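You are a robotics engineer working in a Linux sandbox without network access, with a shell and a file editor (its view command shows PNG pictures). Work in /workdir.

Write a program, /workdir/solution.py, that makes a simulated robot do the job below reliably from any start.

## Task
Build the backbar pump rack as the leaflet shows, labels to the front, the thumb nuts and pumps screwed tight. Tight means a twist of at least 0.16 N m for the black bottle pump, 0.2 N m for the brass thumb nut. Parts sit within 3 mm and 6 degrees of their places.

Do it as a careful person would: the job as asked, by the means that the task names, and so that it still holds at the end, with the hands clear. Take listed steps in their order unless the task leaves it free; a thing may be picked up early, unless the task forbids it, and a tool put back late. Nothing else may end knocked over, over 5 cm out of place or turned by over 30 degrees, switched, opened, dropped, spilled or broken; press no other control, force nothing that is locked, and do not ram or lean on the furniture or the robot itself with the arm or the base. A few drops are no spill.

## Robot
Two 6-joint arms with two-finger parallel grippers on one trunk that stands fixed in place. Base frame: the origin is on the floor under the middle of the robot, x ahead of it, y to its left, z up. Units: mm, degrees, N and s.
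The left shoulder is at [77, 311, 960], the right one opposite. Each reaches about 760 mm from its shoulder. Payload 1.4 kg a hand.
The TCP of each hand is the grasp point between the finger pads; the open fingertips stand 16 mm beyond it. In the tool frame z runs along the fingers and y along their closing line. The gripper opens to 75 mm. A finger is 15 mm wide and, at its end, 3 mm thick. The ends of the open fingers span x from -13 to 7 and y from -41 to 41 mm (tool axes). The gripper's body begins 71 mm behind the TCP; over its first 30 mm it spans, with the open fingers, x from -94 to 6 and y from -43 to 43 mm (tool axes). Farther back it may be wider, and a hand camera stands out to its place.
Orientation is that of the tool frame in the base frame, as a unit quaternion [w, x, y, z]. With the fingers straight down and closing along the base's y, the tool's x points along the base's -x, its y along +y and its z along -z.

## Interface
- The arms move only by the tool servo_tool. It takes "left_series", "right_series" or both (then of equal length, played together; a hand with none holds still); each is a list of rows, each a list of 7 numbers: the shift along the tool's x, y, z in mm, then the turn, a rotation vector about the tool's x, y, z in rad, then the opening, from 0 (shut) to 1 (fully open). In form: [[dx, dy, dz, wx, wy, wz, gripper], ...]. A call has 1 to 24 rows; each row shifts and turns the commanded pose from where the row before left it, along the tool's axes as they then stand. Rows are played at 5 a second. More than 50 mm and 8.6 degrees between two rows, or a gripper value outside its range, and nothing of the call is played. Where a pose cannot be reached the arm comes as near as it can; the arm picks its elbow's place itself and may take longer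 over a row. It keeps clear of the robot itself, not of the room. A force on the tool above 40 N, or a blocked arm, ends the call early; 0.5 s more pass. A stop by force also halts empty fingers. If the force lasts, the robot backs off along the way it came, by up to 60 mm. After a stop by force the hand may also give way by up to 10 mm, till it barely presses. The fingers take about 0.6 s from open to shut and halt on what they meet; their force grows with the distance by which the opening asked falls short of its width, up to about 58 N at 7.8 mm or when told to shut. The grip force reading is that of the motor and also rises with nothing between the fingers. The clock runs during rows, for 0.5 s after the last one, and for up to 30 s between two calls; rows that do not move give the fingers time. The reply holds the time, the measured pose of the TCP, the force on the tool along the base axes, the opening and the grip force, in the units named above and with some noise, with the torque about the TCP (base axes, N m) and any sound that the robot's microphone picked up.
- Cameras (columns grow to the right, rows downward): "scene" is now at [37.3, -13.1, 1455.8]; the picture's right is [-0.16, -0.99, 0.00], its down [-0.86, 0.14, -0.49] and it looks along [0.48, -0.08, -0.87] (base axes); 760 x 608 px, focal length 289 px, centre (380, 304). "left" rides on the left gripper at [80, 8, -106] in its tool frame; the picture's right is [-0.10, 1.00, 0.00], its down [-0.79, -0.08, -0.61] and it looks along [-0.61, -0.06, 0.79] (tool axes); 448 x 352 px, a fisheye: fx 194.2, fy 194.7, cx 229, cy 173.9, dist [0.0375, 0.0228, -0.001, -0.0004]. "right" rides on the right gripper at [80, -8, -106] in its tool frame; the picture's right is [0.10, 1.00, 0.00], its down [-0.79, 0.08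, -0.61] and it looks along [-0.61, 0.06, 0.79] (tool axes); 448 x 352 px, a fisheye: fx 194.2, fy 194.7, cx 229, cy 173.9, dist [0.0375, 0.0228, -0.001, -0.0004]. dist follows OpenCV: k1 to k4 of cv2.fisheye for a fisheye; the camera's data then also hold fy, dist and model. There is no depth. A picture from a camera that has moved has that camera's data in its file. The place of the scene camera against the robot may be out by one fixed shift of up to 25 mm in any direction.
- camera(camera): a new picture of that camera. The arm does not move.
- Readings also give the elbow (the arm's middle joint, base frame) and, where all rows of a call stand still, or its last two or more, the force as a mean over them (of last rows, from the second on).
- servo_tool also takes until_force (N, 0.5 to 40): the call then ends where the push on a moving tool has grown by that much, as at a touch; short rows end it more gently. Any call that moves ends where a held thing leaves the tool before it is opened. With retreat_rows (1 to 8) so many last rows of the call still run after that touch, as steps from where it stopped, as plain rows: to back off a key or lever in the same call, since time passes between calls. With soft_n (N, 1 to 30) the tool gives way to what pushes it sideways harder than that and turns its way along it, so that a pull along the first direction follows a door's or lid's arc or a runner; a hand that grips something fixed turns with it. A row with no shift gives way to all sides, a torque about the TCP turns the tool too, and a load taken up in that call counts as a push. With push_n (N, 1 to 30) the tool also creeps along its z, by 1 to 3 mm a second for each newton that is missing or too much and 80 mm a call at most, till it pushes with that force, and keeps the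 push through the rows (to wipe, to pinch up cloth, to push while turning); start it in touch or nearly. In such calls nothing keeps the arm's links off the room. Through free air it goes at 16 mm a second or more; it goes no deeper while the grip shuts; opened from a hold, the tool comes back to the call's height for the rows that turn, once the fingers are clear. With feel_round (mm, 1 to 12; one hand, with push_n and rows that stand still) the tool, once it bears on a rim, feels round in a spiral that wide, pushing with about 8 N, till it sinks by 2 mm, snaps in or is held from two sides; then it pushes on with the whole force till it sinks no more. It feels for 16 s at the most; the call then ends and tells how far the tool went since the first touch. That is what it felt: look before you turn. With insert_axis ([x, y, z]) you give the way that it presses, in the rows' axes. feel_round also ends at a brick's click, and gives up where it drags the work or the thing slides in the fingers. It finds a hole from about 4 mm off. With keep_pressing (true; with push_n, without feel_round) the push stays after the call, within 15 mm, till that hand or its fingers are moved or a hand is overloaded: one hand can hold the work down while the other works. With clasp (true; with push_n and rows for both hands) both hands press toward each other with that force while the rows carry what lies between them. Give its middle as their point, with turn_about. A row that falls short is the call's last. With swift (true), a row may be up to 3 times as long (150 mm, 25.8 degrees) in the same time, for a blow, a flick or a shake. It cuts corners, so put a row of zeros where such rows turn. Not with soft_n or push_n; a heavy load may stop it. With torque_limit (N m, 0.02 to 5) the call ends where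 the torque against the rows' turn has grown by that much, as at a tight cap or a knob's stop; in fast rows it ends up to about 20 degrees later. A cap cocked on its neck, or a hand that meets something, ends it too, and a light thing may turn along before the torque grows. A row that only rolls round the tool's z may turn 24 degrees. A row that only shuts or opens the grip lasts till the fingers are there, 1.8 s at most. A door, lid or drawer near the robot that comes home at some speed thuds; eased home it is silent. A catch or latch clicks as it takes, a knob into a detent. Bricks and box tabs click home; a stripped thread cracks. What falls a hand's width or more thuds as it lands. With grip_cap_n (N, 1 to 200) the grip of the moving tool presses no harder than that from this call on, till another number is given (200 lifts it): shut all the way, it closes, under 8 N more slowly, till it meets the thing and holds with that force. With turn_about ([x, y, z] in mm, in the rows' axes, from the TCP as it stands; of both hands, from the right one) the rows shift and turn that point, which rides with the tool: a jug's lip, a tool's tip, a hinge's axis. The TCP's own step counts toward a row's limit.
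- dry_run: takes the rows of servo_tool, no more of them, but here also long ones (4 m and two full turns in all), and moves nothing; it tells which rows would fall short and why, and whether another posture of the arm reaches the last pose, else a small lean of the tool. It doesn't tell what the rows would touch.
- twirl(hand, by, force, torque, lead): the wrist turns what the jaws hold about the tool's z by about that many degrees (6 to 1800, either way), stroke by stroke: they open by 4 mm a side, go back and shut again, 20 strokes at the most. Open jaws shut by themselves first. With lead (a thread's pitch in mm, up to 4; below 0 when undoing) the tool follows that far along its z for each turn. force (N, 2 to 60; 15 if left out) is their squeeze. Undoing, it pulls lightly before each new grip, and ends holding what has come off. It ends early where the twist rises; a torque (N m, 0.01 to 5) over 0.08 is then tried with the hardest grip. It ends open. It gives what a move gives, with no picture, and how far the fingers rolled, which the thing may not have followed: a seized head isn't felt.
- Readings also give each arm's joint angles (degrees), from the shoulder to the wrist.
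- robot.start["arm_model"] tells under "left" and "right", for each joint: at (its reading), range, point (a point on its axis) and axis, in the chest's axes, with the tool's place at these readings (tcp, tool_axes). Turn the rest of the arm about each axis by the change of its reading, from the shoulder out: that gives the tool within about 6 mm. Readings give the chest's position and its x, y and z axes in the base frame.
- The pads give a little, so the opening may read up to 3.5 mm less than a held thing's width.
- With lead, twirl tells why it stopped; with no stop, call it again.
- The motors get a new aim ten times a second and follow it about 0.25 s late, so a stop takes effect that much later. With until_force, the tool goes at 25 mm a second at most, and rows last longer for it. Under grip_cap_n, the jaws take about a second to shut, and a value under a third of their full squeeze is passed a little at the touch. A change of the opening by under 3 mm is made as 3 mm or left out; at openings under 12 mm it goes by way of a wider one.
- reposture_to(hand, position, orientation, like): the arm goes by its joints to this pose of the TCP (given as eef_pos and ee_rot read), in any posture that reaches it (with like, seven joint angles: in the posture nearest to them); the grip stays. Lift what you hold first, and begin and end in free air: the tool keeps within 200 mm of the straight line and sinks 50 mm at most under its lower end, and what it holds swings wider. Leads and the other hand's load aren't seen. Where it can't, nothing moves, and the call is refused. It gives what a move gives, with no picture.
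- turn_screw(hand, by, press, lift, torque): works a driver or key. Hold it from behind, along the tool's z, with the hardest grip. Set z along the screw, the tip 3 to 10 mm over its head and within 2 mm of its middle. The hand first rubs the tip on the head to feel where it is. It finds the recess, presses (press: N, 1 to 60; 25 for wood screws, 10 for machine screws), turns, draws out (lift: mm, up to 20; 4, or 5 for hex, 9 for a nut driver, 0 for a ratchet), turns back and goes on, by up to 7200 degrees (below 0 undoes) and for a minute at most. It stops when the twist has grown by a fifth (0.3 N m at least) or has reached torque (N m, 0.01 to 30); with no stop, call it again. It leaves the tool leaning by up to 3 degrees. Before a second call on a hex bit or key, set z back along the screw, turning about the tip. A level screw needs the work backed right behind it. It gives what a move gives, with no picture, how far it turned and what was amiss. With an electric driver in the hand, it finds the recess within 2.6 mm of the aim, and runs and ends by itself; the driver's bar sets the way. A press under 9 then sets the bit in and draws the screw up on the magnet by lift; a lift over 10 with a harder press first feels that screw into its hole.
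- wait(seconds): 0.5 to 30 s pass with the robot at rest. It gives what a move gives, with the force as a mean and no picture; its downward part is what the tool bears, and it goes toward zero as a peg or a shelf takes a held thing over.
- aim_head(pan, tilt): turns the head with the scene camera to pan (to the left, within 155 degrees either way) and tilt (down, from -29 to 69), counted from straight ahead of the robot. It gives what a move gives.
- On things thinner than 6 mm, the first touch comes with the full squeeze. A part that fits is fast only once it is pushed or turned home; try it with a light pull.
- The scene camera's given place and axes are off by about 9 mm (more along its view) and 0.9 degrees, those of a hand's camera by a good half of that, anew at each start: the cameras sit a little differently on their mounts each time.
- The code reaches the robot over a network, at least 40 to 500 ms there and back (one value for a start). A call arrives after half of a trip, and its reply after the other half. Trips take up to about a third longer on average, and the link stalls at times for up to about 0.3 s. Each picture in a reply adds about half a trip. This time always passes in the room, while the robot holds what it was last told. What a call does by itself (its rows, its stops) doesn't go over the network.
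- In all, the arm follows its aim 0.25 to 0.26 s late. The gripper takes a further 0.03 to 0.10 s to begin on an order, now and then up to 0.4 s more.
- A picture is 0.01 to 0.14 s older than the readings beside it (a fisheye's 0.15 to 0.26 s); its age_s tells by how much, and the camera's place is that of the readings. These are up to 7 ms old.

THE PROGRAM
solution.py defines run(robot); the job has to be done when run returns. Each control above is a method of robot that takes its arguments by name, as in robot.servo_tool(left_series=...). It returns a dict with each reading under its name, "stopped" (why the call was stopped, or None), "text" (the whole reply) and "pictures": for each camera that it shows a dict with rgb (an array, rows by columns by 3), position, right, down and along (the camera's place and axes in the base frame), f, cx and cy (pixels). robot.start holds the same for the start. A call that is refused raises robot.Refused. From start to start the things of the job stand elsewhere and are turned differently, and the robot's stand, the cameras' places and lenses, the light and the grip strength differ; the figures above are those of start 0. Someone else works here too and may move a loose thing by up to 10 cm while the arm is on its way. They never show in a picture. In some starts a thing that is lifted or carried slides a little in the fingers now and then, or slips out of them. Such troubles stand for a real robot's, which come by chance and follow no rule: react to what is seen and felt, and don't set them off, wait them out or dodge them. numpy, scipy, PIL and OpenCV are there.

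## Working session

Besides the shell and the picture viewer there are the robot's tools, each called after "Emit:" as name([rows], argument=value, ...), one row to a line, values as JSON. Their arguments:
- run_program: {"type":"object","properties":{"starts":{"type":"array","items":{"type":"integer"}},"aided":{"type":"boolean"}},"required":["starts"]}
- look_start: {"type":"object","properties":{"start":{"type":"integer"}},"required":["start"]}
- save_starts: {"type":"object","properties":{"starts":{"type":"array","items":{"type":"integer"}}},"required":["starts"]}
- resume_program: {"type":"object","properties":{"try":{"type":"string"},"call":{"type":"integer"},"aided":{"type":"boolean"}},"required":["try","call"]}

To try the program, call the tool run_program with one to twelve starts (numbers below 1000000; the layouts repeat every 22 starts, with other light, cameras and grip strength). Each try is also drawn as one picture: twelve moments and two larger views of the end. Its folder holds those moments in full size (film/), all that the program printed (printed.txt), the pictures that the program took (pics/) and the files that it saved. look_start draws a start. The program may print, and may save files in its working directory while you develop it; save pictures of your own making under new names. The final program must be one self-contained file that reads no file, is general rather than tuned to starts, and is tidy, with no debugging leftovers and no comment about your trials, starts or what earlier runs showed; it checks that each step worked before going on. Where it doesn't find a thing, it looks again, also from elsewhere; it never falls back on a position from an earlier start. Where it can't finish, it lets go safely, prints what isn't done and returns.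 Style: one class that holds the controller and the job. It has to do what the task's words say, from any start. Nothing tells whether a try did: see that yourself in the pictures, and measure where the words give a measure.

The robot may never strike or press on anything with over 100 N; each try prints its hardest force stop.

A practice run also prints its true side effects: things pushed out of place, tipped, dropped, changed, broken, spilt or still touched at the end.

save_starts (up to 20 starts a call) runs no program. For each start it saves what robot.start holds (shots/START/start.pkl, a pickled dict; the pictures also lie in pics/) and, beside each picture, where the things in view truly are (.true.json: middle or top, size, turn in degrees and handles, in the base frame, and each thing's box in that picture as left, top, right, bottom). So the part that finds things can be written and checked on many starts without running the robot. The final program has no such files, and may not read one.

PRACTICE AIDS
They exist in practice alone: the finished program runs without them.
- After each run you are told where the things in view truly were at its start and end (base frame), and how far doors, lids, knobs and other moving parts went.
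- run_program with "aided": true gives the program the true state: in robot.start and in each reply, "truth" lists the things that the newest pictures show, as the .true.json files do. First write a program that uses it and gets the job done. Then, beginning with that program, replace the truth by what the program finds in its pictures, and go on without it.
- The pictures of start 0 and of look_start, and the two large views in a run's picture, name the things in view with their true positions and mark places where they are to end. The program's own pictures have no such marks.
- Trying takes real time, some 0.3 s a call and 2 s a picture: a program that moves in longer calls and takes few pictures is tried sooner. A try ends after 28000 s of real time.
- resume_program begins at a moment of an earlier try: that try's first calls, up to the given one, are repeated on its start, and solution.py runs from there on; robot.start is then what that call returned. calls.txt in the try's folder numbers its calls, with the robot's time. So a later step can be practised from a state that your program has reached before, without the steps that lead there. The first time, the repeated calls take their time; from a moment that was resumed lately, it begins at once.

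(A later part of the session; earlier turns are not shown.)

```bash
cd /workdir; cat tools/devmix.py
```

```text
import pickle, time, traceback, os, glob
np.set_printoptions(precision=2, suppress=True, linewidth=170)
class Spy:
    """dev only: records every call"""
    def __init__(s, robot):
        s.r=robot; s.start=robot.start; s.Refused=robot.Refused; s.n=0; s.calls=[]; s.truth=robot.start.get('truth'); s.t=0
    def __getattr__(s, name):
        def f(**kw):
            r=getattr(s.r,name)(**kw); s.n+=1
            if r.get('truth'): s.truth=r['truth']
            s.t=r.get('time_s',s.t)
            s.calls.append((s.n,name,kw,{k:v for k,v in r.items() if k not in('pictures','text','truth')}))
            extra=[l[:200] for l in r['text'].split('\n') if name!='camera' and l.strip() and not l.startswith(('time_s','left_','right_','chest','head pan')) and 'joints allow' not in l]
            if r.get('stopped') or extra: log('   [call',s.n,'stopped:',r.get('stopped'),extra,']')
            return r
        return f
LOG=[None];T0=time.time()
def log(*a):
    if LOG[0] is None: LOG[0]=open('log.txt','w')
    print(*[x.round(2) if isinstance(x,np.ndarray) else round(float(x),2) if isinstance(x,(float,np.floating)) else x for x in a],file=LOG[0],flush=True)
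def slim(v):
    return {k:(cv2.imencode('.png',x)[1] if k=='rgb' else copy.deepcopy(x)) for k,x in v.__dict__.items()}
def fat(d):
    v=View.__new__(View);v.__dict__.update(d);v.rgb=cv2.imdecode(d['rgb'],1);return v
class Dev(RackBuilder):
    def __init__(s, robot):
        s.views=[]; s.marks={}; s.drives=[]; s.live=[]; spy=Spy(robot)
        if 'left' not in (spy.start.get('pictures') or {}) or 'right' not in spy.start['pictures']:
            old=pickle.load(open('/workdir/shots/0/start.pkl','rb'));spy.start={**old,**spy.start,'pictures':old['pictures']}
        super().__init__(spy)
    def look(s, *a, **k):
        v=super().look(*a, **k); s.note(v); return v
    def note(s,v):
        v.call=s.robot.n; v.truth=s.robot.truth; s.views.append(slim(v)); s.live.append(v) if not s.parts else None
    def note_drive(s,hand,path,run,side,free):
        s.drives.append((s.robot.n,hand,s.read_joints(hand),s.trailing(hand),run,side,free,s.friction[hand].edges.copy(),np.array(path),s.joints(hand),s.held[hand] and s.held[hand].name))
    def say(s,*w): log('%d %.0f'%(s.robot.n,s.robot.t),*w)
    def mark(s,name,/,**k):
        s.marks[name]=(s.robot.n,s.getstate(),k);log('MARK',name,'call',s.robot.n)
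    def restore(s,run,name):
        L=pickle.load(open(f'/workdir/runs/{run}/log.pkl','rb'));n,S,k=L['marks'][name];s.setstate(S);s.robot.n=n;return k
    def true(s,name):
        return [t for t in s.robot.truth if name in t['name']]
    PEEK=False
    def truly(s,name):
        if not (s.robot.truth and s.PEEK): return ''
        h=next((h for h in SIDE if s.held[h]),None) or max(SIDE,key=lambda h:np.abs(s.joints(h)-PARKED).max())
        s.look(h);return s.tru(name)
    MID={'nut':(0,0,6.3),'pump':(-5.6,0,-27),'bottle':(0,0,61.3),'keeper':(0,0,2.3),'pan':(0,0,7.8),'grate':(0,0,12.3),'tag':(0,0,18),'rack':(0,0,61)}
    def pick(s,name,pose):
        w=name.split();key={'nut':'thumb nut','pump':'bottle pump','keeper':'keeper','rack':'pump rack','pan':'drip pan'}.get(w[0],w[0]);kind=w[-1]
        T=[t for t in s.true(key) if kind.isdigit() or kind in t['name']]
        at=apply(inverse(s.base['left']),pose[:3,3])
        return min(T,key=lambda t:np.linalg.norm(t['centre']-at)) if T else None
    def where(s,name):
        h=next((h for h in SIDE if s.held[h] and s.held[h].name==name),None)
        return s.carried(h) if h else s.parts[name].pose
    def tru(s,name):
        if not s.robot.truth: return ''
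        t=s.pick(name,s.where(name));return t and '<%d %d %d y%d t%d>'%(*t['centre'],t['yaw'],t['tilt'])
    def judge(s,hand):
        """true minus estimated place of the held part against the rack"""
        if not (s.robot.truth and s.held[hand]): return
        n=s.held[hand].name;t=s.pick(n,s.carried(hand));r=s.pick('rack',s.parts['rack'].pose)
        if not(t and r): return
        R=flat_pose(*(r['centre']-61*Z),r['yaw']+90);e=inverse(s.parts['rack'].pose)@s.carried(hand)
        log('   ERR',n,(apply(inverse(R),t['centre'])-apply(e,s.MID[kind_of(n)])).round(1),'tilt',t['tilt'],round(lean_of(e),1),'az',round(wrap(yaw_of(s.tool(hand))+180)),'rack',r['centre'],r['yaw'])
    def inspect(s,name,views):
        ok=super().inspect(name,views);p=s.parts[name].pose
        log('INSPECT',name,ok,'at',apply(p,s.MID[kind_of(name)]).round(),'base',apply(inverse(s.base['left'])@p,s.MID[kind_of(name)]).round(),'lean',round(lean_of(p)),s.robot.truth and s.tru(name))
        return ok
    def save(s):
        pickle.dump(dict(views=[slim(v) for v in s.live]+s.views[len(s.live):],drives=s.drives,calls=s.robot.calls,state=s.getstate(),marks=s.marks),open('log.pkl','wb'))
    def getstate(s):
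        st={k:x for k,x in s.__dict__.items() if k not in('robot','reply','views','live','drives','marks','parts','held','trials','first') and not callable(x)}
        st['tried']=[tuple(p) for p in s.tried]
        st['friction']={h:f.__dict__ for h,f in s.friction.items()}
        enc=lambda p:p and {**p.__dict__,'how':None,'shape':next(k for k,x in SHAPES.items() if x is p.shape)}
        return copy.deepcopy((st,{k:enc(p) for k,p in s.parts.items()},{k:enc(p) for k,p in s.held.items()},{k:x for k,x in s.reply.items() if k not in('pictures','text')}))
    def setstate(s,S):
        def dec(d):
            if not d: return None
            p=Part.__new__(Part);p.__dict__.update(d);p.shape=SHAPES[d['shape']];p.how=next((HANDLING[k] for k in HANDLING if k in p.name),None);return p
        s.built=['rack'];fr=s.friction;s.__dict__.update(S[0]);[fr[h].__dict__.update(f) for h,f in S[0].get('friction',{}).items()];s.friction=fr;s.tried=[Plan(*p) for p in S[0].get('tried',[]) if len(p)==len(Plan._fields)];s.parts={k:dec(d) for k,d in S[1].items() if k!='table'};s.held={k:dec(d) for k,d in S[2].items()};s.reply=S[3]
import resource,re
def START():
    import json
    T=json.load(open('/workdir/tools/starts.json'));k=min(T,key=lambda k:np.linalg.norm(np.subtract(T[k],FIRST[0])))
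    return int(k) if np.linalg.norm(np.subtract(T[k],FIRST[0]))<2 else -1
FIRST=[None]
def run(robot):
    FIRST[0]=robot.start['left_eef_pos']
    d=Dev(robot)
    try: job(d)
    finally: d.save(); log('cpu',time.process_time(),'robot',d.robot.t,'calls',d.robot.n,'rss',resource.getrusage(0).ru_maxrss//1000,'wall',time.time()-T0)
```

```bash
cd /workdir && cat src/70_handling.py
```

```text
    # -------------------------------------------------------------- keeping track

    def match(self, names, views, *spreads, carried=(), least=0.3):
        """Moves parts together to where the views show them; tells whether they were seen there.

        All but the first may also shift a little by themselves. A later spread is tried if the fit is poor.
        """
        best, top = [], least
        for k, spread in enumerate(spreads):
            trials, shots = [copy_of(self.parts[name]) for name in names], [copy.copy(view) for view in views]
            loose = ([(trials, shift(*trials[0].pose[:3, 3]), spread)] + [([trial], trial.pose, PLAY) for trial in trials[1:]]
                     + [([view], shift(*view.pose[:3, 3]), JITTER) for view in shots if len(views) > 1])
            share, count, doubt = fit(loose, trials, shots, self.blockers(*names) + list(carried))
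            self.say("match", names[0], len(views), share, count.sum(), to_twist(inverse(self.parts[names[0]].pose) @ trials[0].pose), doubt[:3])
            score = share @ count / max(count.sum(), 10) - 0.08 * k
            if score > top:
                best, top = trials, score
            if top > 0.55:
                break
        for trial in best:
            self.parts[trial.name].pose = trial.pose
        return bool(best)

    def confirm(self, name, views):
        """Locates a part from some views; tells whether the last one shows it by itself."""
        spread = np.array([2, 2, 0.5, 0.1, 0.1, 2]) * (1.5 if len(views) == 1 else 1)
        return self.match([name], views[-1:], spread) and self.match([name], views, (1.5, 1.5, 0.5, 0.1, 0.1, 1.5))

    def look_from(self, hand, pose):
        self.travel(hand, pose)
        return self.look(hand)

    def carried(self, hand):
        return self.tool(hand) @ self.held[hand].pose

    def holds(self, hand):
        return bool(self.held[hand]) and self.gap(hand) > max(self.held[hand].width - 4.5, 0.4)

    def has_slid(self, hand):
        held = self.held[hand]
        return (apply(inverse(held.pose), PAD) - apply(held.grip, PAD))[2] > held.how.slide or lean_of(held.grip @ held.pose) > 10

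    def check_grip(self, hand, view):
        """Sees how the held part sits in the fingers; it slides down and swings more readily than it shifts."""
        held, tool = self.held[hand], view.pose @ inverse(view.mount)
        if not self.holds(hand):
            raise Trouble(f"the {held.name} has slipped out")
        frame, trials = flat_pose(*apply(tool, PAD), yaw_of(tool @ turn(2, 90)) + 90), []
        swing = min(np.ptp(held.shape.skin, axis=0).max() / 60, 1)
        for spread in ((0.4, 0.4, 2, 0.6, 2.5 * swing, 1.5), (2, 0.6, 6, 2, 10 * swing, 3)):
            trial = Part(held.name, held.shape, tool @ held.taken)
            (share,), (count,), doubt = fit([([trial], frame, spread)], [trial], [view], self.blockers())
            self.say("in hand", held.name, share, count, to_twist(inverse(frame) @ trial.pose @ inverse(tool @ held.taken) @ frame), doubt, self.gap(hand))
            trials.append((share - 0.13 * len(trials), trial))
            if share > 0.42:
                break
        share, trial = max(trials, key=lambda pair: pair[0])
        if share < 0.2:
            raise Trouble(f"the {held.name} is not in the fingers as it was")
        held.pose = inverse(tool) @ trial.pose
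        if trial is not trials[0][1]:
            held.taken = held.pose

    def sight(self, hand, host):
        """Looks at the held part, at the rack and at the part of it that is worked on."""
        for part in map(self.parts.get, self.built[1:]):  # a part's play in its seat has to be seen again and again
            part.pose = self.place_of(part) @ from_twist(0.7 * to_twist(inverse(self.place_of(part)) @ part.pose))
        for _ in range(2):
            view, carried = self.look(hand), []
            if self.held[hand]:
                self.check_grip(hand, view)
                if self.has_slid(hand):
                    raise Trouble(f"the {self.held[hand].name} has slid in the fingers")
                carried = [Part("load", self.held[hand].shape, self.carried(hand))]
            if self.match(self.built, [view], (1.2, 1.2, 0.6, 0.12, 0.12, 0.4), (5, 5, 2, 0.3, 0.3, 1.6), carried=carried, least=0.4):
                if host != "rack":
                    self.match([host], [view], (0.6, 0.6, 0.2, 0.2, 0.2, 0.7), carried=carried)
                self.judge(hand)
                return view
        raise Trouble("the rack is not where it was")

    def viewpoints(self, hand, name, pose):
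        """Tool poses from which to see a part: high above it, then on either side of the line of sight at a pose."""
        spot, others = apply(pose, PAD), self.obstacles(hand)
        azimuth, tilt, distance = grid(ROUND[::2], (10, 25, 40, 55), (55, 90, 130, 190)).T
        poses = shift(*spot) @ pointing(azimuth, tilt) @ shift(z=-distance)
        joints, spare = self.reach(hand, poses)
        eyes, ahead = apply(poses, self.mount[hand][:3, 3]), unit(spot - apply(pose, self.mount[hand][:3, 3]))
        across, height = np.cross(ahead, unit(spot - eyes)), np.minimum(poses[:, 2, 3], eyes[:, 2] - 20)
        ease = -np.abs(joints - self.reach(hand, pose)[0]).max(1) / 180 - np.abs(joints[:, 4] - 90) ** 3 / 2e6
        worth = ease + 170 * np.linalg.norm(across, axis=1) / np.linalg.norm(spot - eyes, axis=1)
        planes = np.concatenate([p.planes(3) for p in others if p.name != name])

        def best(worth, allowed):
            return list(itertools.islice((i for i in np.argsort(-worth) if allowed[i] and spare[i] > 8
                                          and not hidden(spot[None], eyes[i], planes, own=True)[0]
                                          and clearance(self.riding(hand), poses[[i]], others)[0] > 18
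                                          and self.arm_gap(hand, joints[i], others) > 10), 1))

        sides = sorted(best(worth, across[:, 2] > 0.25) + best(worth, across[:, 2] < -0.25),
                       key=lambda i: np.abs(joints[i] - self.joints(hand)).max())
        return poses[best(ease + np.minimum(height, 160) / 40 - distance / 200, height > 80) + sides]

    # -------------------------------------------------------------- taking

    def staleness(self, name, hand, grips):
        """A penalty for grips like those that have been tried already."""
        return sum((5 * np.exp(-np.abs(grips[:, :3, 2] - tried.grip[:3, 2]).sum(1) / 0.5)
                    for tried in self.tried if (tried.name, tried.hand) == (name, hand)), np.zeros(len(grips)))

    def ease(self, hand, poses, ends):
        """How well an arm gets to rows of tool poses, of which some are the ends of its way; -inf where it doesn't."""
        joints, spare = self.reach(hand, poses)
        ease = (-10 * np.exp(-spare[:, ends].min(1).clip(0) / 30) - 6 * np.exp(-spare.min(1).clip(0) / 8)
                - np.abs(joints[..., 4] - 90).max(1) ** 3 / 1e5)
        return np.where(spare.min(1) > 2, ease, -np.inf), joints

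    def plan(self, parts, goals, how):
        """The best way, of those not tried in vain, by which one of some like parts gets to one of the goal poses."""
        options = []
        for part, hand, (k, goal) in itertools.product(parts, SIDE, enumerate(goals)):
            rows = np.flatnonzero(how.from_above(part.pose) & how.from_above(goal))
            grips = how.grips[rows]
            take, put = part.pose @ grips, goal @ shift(z=how.depth if how.torque else 0) @ grips
            last = goal @ flat_pose(0, 0, how.depth - 3, -FIRST_TWIST) @ grips if how.torque else put
            poses = np.stack([take, shift(z=15) @ take @ shift(z=-25), shift(z=how.rise(part.pose)) @ take, last, last @ shift(z=-30),
                              shift(z=how.depth + how.over + how.tail * upright(goal) + 18) @ goal @ grips, put], 1)
            ease, joints = self.ease(hand, poses, [0, 3, 6])
            ease -= how.penalties[rows] + lean_of(goal) * upright(goal) / 3 + self.staleness(part.name, hand, grips)
            options += [(ease[i], part, hand, k, rows[i], poses[i], joints[i]) for i in np.flatnonzero(np.isfinite(ease))]
        best, top = None, -np.inf
        for ease, part, hand, k, i, poses, joints in sorted(options, key=lambda o: -o[0]):
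            if ease + 10 <= top:
                break
            others = self.others(part.name)
            gripper = Part("gripper", gripper_shape(round(how.openings[i]), 2), np.eye(4))
            planes = np.concatenate([p.planes() for p in others])
            ease -= 3 * sum(hidden(apply(pose, [PAD]), apply(pose, self.mount[hand][:3, 3]), planes, own=True)[0] for pose in poses[[0, 6]])
            if ease + 10 <= top or clearance([gripper], poses[[0, 1, 3, 4]], others).min() < 0.5:
                continue
            room = min(10, *clearance([gripper], shift(z=7) @ poses, others), *(self.arm_gap(hand, q, others) for q in joints[[0, 3]]))
            if room > 1 and ease + room > top:
                best, top = Plan(part.name, hand, how.grips[i], how.widths[i], how.openings[i], k, ease + room), ease + room
                self.report = np.array([top, room, self.reach(hand, poses)[1].min(), self.reach(hand, poses[[0, 6]])[1].min()])
        return best

    def use(self, hand):
        """Parks the other hand, out of this one's way."""
        for other in SIDE:
            if other != hand and np.abs(self.joints(other) - PARKED).max() > 6:
                self.park(other)

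    def take(self, plan):
        """Picks a part up."""
        name, hand, grip, width = plan[:4]
        part, how, views = self.parts[name], HANDLING[kind_of(name)], []
        self.say("plan", name, hand, self.report, yaw_of(part.pose @ grip @ turn(2, 180)), 180 - lean_of(grip), width)
        self.use(hand)
        self.opening[hand], self.wanted = plan.opening, name
        stations = self.viewpoints(hand, name, part.pose @ grip)
        for pose in stations:
            views.append(self.look_from(hand, pose))
            if not self.confirm(name, views):  # not every side shows a part well
                views[-1] = self.look_from(hand, stations[0])
                if not self.confirm(name, views):
                    raise Trouble(f"the {name} is not where it was")
        self.travel(hand, shift(z=15) @ part.pose @ grip @ shift(z=-25))
        self.glide(hand, shift(z=13) @ part.pose @ grip, 8)
        self.match([name], views[-2:] + [self.look(hand)], (1.5, 1.5, 0.5, 0.1, 0.1, 1.5))
        self.tried.append(plan)
        self.settle(hand, part.pose @ grip, PAD, 1.5, hover=10)
        if self.settle(hand, part.pose @ grip, PAD, 1.2) > 4.5:
            raise Trouble(f"the fingers don't get round the {name}")
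        seat = inverse(self.tool(hand)) @ part.pose
        self.set_opening(hand, 0, grip_cap_n=how.force)
        self.say("closed", self.gap(hand), self.reply[f"{hand}_finger_force"])
        if not max(width - 4.5, 0.4) < self.gap(hand) < width + 3:
            raise Trouble(f"the fingers missed the {name}")
        held = self.held[hand] = Part(name, part.shape, shift(y=-apply(seat @ grip, PAD)[1]) @ seat)
        held.taken, held.source, held.how, held.seat, held.to_go = held.pose, part.pose, how, None, 0
        held.grip, held.width, held.opening = grip, width, plan.opening
        del self.parts[name]
        self.glide(hand, shift(z=how.rise(part.pose)) @ self.tool(hand), 8)
        self.check_grip(hand, self.look(hand))

    # -------------------------------------------------------------- putting

    def move_part(self, hand, pose, step=3, **options):
        self.glide(hand, pose @ inverse(self.held[hand].pose), step, **options)

    def hover(self, hand, pose, enough):
        """Brings the held part to where a dip takes it to a pose."""
        held = self.held[hand]
        length = np.ptp(held.shape.skin[:, 1])
        return self.settle(hand, pose @ inverse(held.pose), held.pose[:3, 3], enough, 9 + held.how.over, length * (length > 40))

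    def enter(self, hand):
        """Feels for the mouth of its place with the held part, touch by touch, till the part goes in."""
        held, how, rim = self.held[hand], self.held[hand].how, [0.2]

        def past_mouth():
            return (self.carried(hand) - self.place_of(held))[:3, 3] - how.depth * Z

        for touch, spot in enumerate(landing_spots(how)):
            offset = shift(*apply(turn(2, yaw_of(self.tool(hand) @ turn(2, 90)) - 90), np.r_[spot, how.depth]))
            self.hover(hand, offset @ self.place_of(held), 1.5 * how.slack)
            self.sight(hand, held.host)
            goal, inside = self.place_of(held), max(np.percentile(rim, 60) - 1.4, -2.3)
            error = self.hover(hand, offset @ goal, 0.45 * how.slack)
            for _ in range(2):
                self.dip(hand, held.pose[:3, 3], past_mouth()[2] + 5.5)
                if past_mouth()[2] < inside - 0.8 or self.trailing(hand)[1] > 1.1:
                    break
            self.say("touched", touch, spot, error, apply(turn(2, -yaw_of(self.tool(hand) @ turn(2, 90)) + 90), past_mouth()), self.trailing(hand))
            if past_mouth()[2] > inside and not how.torque:
                self.wiggle(hand, shift(z=-5) @ offset @ goal)
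                self.say("wiggled", apply(turn(2, -yaw_of(self.tool(hand) @ turn(2, 90)) + 90), past_mouth()))
            rim.append(past_mouth()[2])
            if rim[-1] < inside and np.linalg.norm(past_mouth()[:2]) < 4 + how.slack + 0.1 * touch:
                if self.take_thread(hand) if how.torque else self.lower(hand, goal):
                    self.say("entered", touch, apply(turn(2, -yaw_of(self.tool(hand) @ turn(2, 90)) + 90), past_mouth()))
                    return
                if not how.torque:
                    self.move_part(hand, shift(z=how.depth + how.over + 3) @ goal, free=False)
            for _ in range(3):
                if past_mouth()[2] < how.over + 5:
                    self.dip(hand, held.pose[:3, 3], past_mouth()[2] - how.over - 11)
        raise Trouble(f"the {held.name} doesn't go in")

    def wiggle(self, hand, pose):
        """Presses the held part toward a pose while turning it to and fro."""
        held = self.held[hand]
        swing = np.degrees(4 / np.ptp(held.shape.skin[:, 1])) * np.array([0.5, 1, 0.3, -0.4, -1, -0.4, 0])
        axis = shift(*pose[:3, 3])
        self.follow(hand, axis @ turn(2, swing) @ inverse(axis) @ pose @ inverse(held.pose), free=False)

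    def take_thread(self, hand):
        """Twists the held part, and tries by a light pull whether its thread has taken.

        A pump ends facing the way that it faced when the thread took, so it is started a second time from the front.
        """
        held, start = self.held[hand], self.carried(hand)
        stages = [0, -FIRST_TWIST] + [-yaw_of(inverse(self.place_of(held)) @ start), -FIRST_TWIST] * bool(held.how.tail)
        for first, last in zip(stages, stages[1:]):
            self.follow(hand, shift(z=-2) @ start @ turn(2, np.linspace(first, last, 10)[1:]) @ inverse(held.pose), free=False)
            self.say("stage", yaw_of(inverse(self.place_of(held)) @ self.carried(hand)), (self.carried(hand) - start)[:3, 3], self.trailing(hand))
        twisted = self.carried(hand)
        self.say("twisted", (twisted - start)[:3, 3])
        if np.linalg.norm((twisted - start)[:2, 3]) < 4.5:
            self.move_part(hand, shift(z=9.5) @ twisted, 3.5, free=False)
            rise = (self.carried(hand) - twisted)[2, 3]
            self.say("pulled", rise, self.reply[f"{hand}_ft_force"])
            if rise < 5:
                return True
        self.move_part(hand, shift(z=14) @ twisted, 4)
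        self.move_part(hand, shift(z=14) @ start)
        return False

    def lower(self, hand, goal):
        """Lowers the held part from the mouth of its place; tells whether it gets to its seat."""
        stalls, fall = 0, self.held[hand].how.fall
        for _ in range(18):
            off = (self.carried(hand) - goal)[:3, 3]
            aim = shift(*off[:2] / 2, max(off[2] - 9, -3)) @ goal
            if stalls:
                self.wiggle(hand, aim)
            else:
                self.move_part(hand, aim, 2, free=False)
            left = (self.carried(hand) - goal)[2, 3]
            self.say("lowered", to_twist(inverse(goal) @ self.carried(hand)), self.trailing(hand))
            stalls = (stalls + 1) * (left > off[2] - 1.5)
            if left < 1.2 or stalls > 2 * (left > fall):
                break
        return left < fall and np.linalg.norm((self.carried(hand) - goal)[:2, 3]) < 3 + fall / 2

    def release(self, hand):
        """Opens the fingers, once the arm has stopped pushing or pulling, so that it doesn't spring away."""
        held = self.held[hand]
        self.drive(hand, [self.joints(hand)], free=False)
        held.pose, self.parts[held.name], self.held[hand] = self.carried(hand), held, None
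        self.set_opening(hand, held.opening)

    def withdraw(self, hand):
        self.glide(hand, shift(z=6) @ self.tool(hand) @ shift(z=-30), 8)

    def place_of(self, part):
        """Where a part belongs; one that has taken its thread is as far up as it still has to go."""
        return self.parts[part.host].pose @ part.seat @ flat_pose(0, 0, max(part.to_go, 0) / 360 * part.how.pitch, part.to_go)

    def put(self, hand):
        """Carries the held part to its place, and sets it in."""
        held, how = self.held[hand], self.held[hand].how

        def over(height):
            return shift(z=how.depth + how.over + height) @ self.place_of(held) @ inverse(held.pose)

        for aside in (how.aside, 65, 130):
            station = shift(-aside) @ over(how.tail + 12 if how.tail else 24)
            seen = apply(inverse(station @ self.mount[hand]), self.place_of(held)[:3, 3])
            if -seen[1] < 0.85 * seen[2]:
                break
        self.travel(hand, station)
        self.sight(hand, held.host)
        if aside:
            self.travel(hand, over(how.tail + 12 if how.tail else 22))
        for height in (how.tail + 6, how.tail - 20, 12) if how.tail else (12,):
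            self.glide(hand, over(height), 6)
        self.enter(hand)

    def seated(self, name, views):
        """Whether the views show a part that was let go in its place."""
        part = self.parts[name]
        place = part.pose = self.place_of(part)
        seen = self.match([name], views, (0.7, 0.7, 1.5, 0.7, 0.7, 0.7), (2, 2, 4, 2.5, 2.5, 3))
        self.say("print", print_shown(part, views, self.blockers(name)))
        return (seen and np.linalg.norm((part.pose - place)[:3, 3]) < 4 and lean_of(part.pose) < 5
                and print_shown(part, views, self.blockers(name)) >= 0)

    def lift_clear(self, hand):
        """Lifts the hand straight up till it is clear of everything, as far as the arm reaches."""
        poses = shift(z=np.arange(0, 141, 5.0)) @ self.tool(hand)
        poses = poses[:1 + np.cumprod(self.reach(hand, poses[1:])[1] > 0).sum()]
        gaps = clearance(self.riding(hand), poses, self.obstacles(hand), 9)
        self.drive(hand, self.reach(hand, poses[:gaps.argmax() + 1])[0])

    def set_down(self, hand, pose):
        """Leaves the held part on the table or on its support."""
        held = self.held[hand]
        how = held.how = HANDLING[kind_of(held.name)].relay
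        held.seat, height = None, how.rise(pose)
        self.travel(hand, shift(z=max(height, 25) + 4) @ pose @ inverse(held.pose))
        with contextlib.suppress(Trouble):
            self.check_grip(hand, self.look(hand))
        for spot in landing_spots(how)[6:13]:
            self.hover(hand, shift(*spot, max(height - 14, 11)) @ pose, 0.8)
            if self.lower(hand, shift(*spot) @ pose):
                self.release(hand)
                held.pose = shift(*(held.pose - pose)[:2, 3]) @ pose
                return self.withdraw(hand)
            self.move_part(hand, shift(z=max(height, 25)) @ pose, 5)
        raise Trouble(f"the {held.name} can't be set down")

    # -------------------------------------------------------------- screwing

    def free_opening(self, name):
        """The opening at which the fingers pass all round a part."""
        return round(2 * np.linalg.norm(self.parts[name].shape.skin[:, :2], axis=1).max() + 10)

    def sweep(self, name, place):
        """The hand and the grips, from first to last, of the best clockwise stroke round a place."""
        how, others, axis = HANDLING[kind_of(name)], self.others(name), shift(*place[:3, 3])
        wide, narrow = (Part("gripper", gripper_shape(w, 3), np.eye(4)) for w in (self.free_opening(name), round(how.widths[0] + 12)))
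        best, top = None, -np.inf
        for hand, row in itertools.product(SIDE, np.flatnonzero(TILTS >= 25)):
            grips = how.grips[row::len(TILTS)][::-1]
            poses = axis @ grips
            joints, spare = self.reach(hand, np.stack([poses, shift(z=12) @ poses], 1))
            good = (spare.min(1) > 12) & (np.abs(joints[:, 0, 4] - 90) < 68)
            good[good] = clearance([wide], RAISED @ poses[good], others) > 2.5
            good[good] = clearance([narrow], shift(z=3) @ poses[good], others) > 2.5
            good[good] = [self.arm_gap(hand, q, others) > 3 for q in joints[good, 0]]
            runs = ndimage.label(good)[0]
            run = np.flatnonzero(good & (runs == np.argmax(np.bincount(runs, good))))
            run = run[max(len(run) - 19, 0) // 2:][:19]
            if len(run) < 4:
                continue
            worth = (len(run) - 6 * np.exp(-spare[run, 0].min() / 25) - row / 10
                     - 2 * self.staleness(f"turning {name}", hand, grips[run]).mean())
            if how.tail:  # a stroke has to take the nozzle past a finger, and one has to be left at the end
                worth += (2 * min(len(run) - 1 - np.ptp(nozzle_zone(grips[0])) / STEP, 4)
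                          + 2 * min(len(run) - 1 - first_grip(poses[run], place), 4) - 0.5 * len(run))
            if worth > top:
                best, top = (hand, grips[run]), worth
                self.report = np.array([len(run), spare[run].min(), len(run) - 1 - np.ptp(nozzle_zone(grips[0])) / STEP, len(run) - 1 - first_grip(poses[run], place)])
        if best is None:
            raise Trouble(f"no room to turn the {name}")
        return best

    def circle(self, hand, poses, index, wide, narrow=None):
        """Opens the fingers and takes them round a part to one of some poses; with narrow they come down there to grip."""
        now = np.argmax(poses[:, :3, 2] @ self.tool(hand)[:3, 2])
        steps = np.linspace(now, index, (abs(index - now) + 3) // 2).round().astype(int)
        rows = [(self.joints(hand), opening) for opening in (0, self.gap(hand) + 10) if self.opening[hand] == 0]
        rows += [(joints, wide) for joints in self.reach(hand, RAISED @ poses[steps])[0]]
        if narrow:
            rows += zip(self.reach(hand, shift(z=np.array([3, 0])) @ poses[index])[0], (wide, narrow))
        path, openings = zip(*rows)
        self.drive(hand, np.array(path), openings=openings, swift=True)

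    def twist(self, hand, poses, how):
        """Turns what the fingers have closed on as the poses turn; gives the angle, and whether it met its torque."""
        start = self.tool(hand)
        poses = shift(*-start[:3, 1] * apply(inverse(start) @ poses[0], PAD)[1]) @ poses
        sink = shift(z=-how.pitch * STEP / 360 * np.arange(1, len(poses)))
        try:
            self.follow(hand, sink @ poses[1:] @ inverse(poses[0]) @ start, free=False, torque_limit=how.torque)
            stopped = self.reply[f"{hand}_wrist_torque"][2] > how.torque + 0.1
            self.say("turned", self.trailing(hand), self.reply[f"{hand}_wrist_torque"], self.reply[f"{hand}_ft_force"], self.gap(hand))
        except Stopped as stop:
            stopped = "torque" in str(stop) or "left the tool" in str(stop)
            if not stopped:
                raise
        return max(-wrap(yaw_of(self.tool(hand) @ inverse(start))) - 5 * stopped, 0), stopped

    def screw(self, name):
        """Turns a part that has taken its thread, stroke by stroke, till it has twice met its torque at the thread's end."""
        part, how = self.parts[name], HANDLING[kind_of(name)]
        hand, grips = self.sweep(name, self.parts[part.host].pose @ part.seat)
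        self.tried.append(Plan(f"turning {name}", hand, grips[len(grips) // 2], *[None] * 4))
        self.say("sweep", hand, self.report, wrap(yaw_of(grips[0]) + 180), 180 - lean_of(grips[0]))

        def ring():
            part.pose = self.place_of(part)
            return shift(*part.pose[:3, 3]) @ grips

        front, opening, width = np.abs(grips[:, 1, 2]).argmin(), self.free_opening(name), how.widths[0]
        self.use(hand)
        self.opening[hand] = opening
        self.travel(hand, RAISED @ ring()[front] @ shift(z=-32))
        self.glide(hand, RAISED @ ring()[front], 5)
        stops = misses = 0
        for count in range(int(2 * how.turns * 360 / STEP / (len(grips) - 1)) + 10):
            if stops or misses or count % 3 == 0 or how.tail and part.to_go < 200:
                if count:
                    self.circle(hand, ring(), front, opening)
                view = self.sight(hand, part.host)
                if how.tail:
                    ring()
                    reckoned = part.pose
                    self.match([name], [view], (0.5, 0.5, 0.7, 0, 0, 14 if stops or misses else 5))
                    part.to_go += yaw_of(inverse(reckoned) @ part.pose)
            poses = ring()
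            if stops >= 2 and part.to_go < (25 if how.tail else 450):
                self.mark(f"{name} tight", hand=hand, grips=grips)
                return self.withdraw(hand)
            if stops == 4:
                break
            first = first_grip(poses, part.pose) if how.tail else 0
            self.circle(hand, poses, first, opening, width + 12)
            self.settle(hand, poses[first], PAD, 2.5)
            self.set_opening(hand, 0, grip_cap_n=how.force)
            self.say("stroke", count, first, (self.tool(hand) - poses[first])[:3, 3], part.to_go, self.gap(hand), self.tru(name), self.tru("rack"))
            misses = (misses + 1) * (not width - 4.5 < self.gap(hand) < width + 1)
            if misses >= 3 and self.gap(hand) < width:
                self.built.remove(name)
                self.lost[name] = self.parts.pop(name).pose
                raise Trouble(f"the {name} is not on its thread")
            if misses == 0 or misses > 1 and self.gap(hand) > width:
                angle = 45 if stops else max(part.to_go, 0) + 105 / how.pitch
                angle, stopped = self.twist(hand, poses[first:][:int(angle / STEP) + 1], how)
                self.say("stroke turned", angle, stopped)
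                part.to_go, stops = part.to_go - angle, (stops + 1) * stopped
        raise Trouble(f"the {name} doesn't get tight")

    def mark(self, name, **values):
        pass

    def judge(self, hand):
        pass
```

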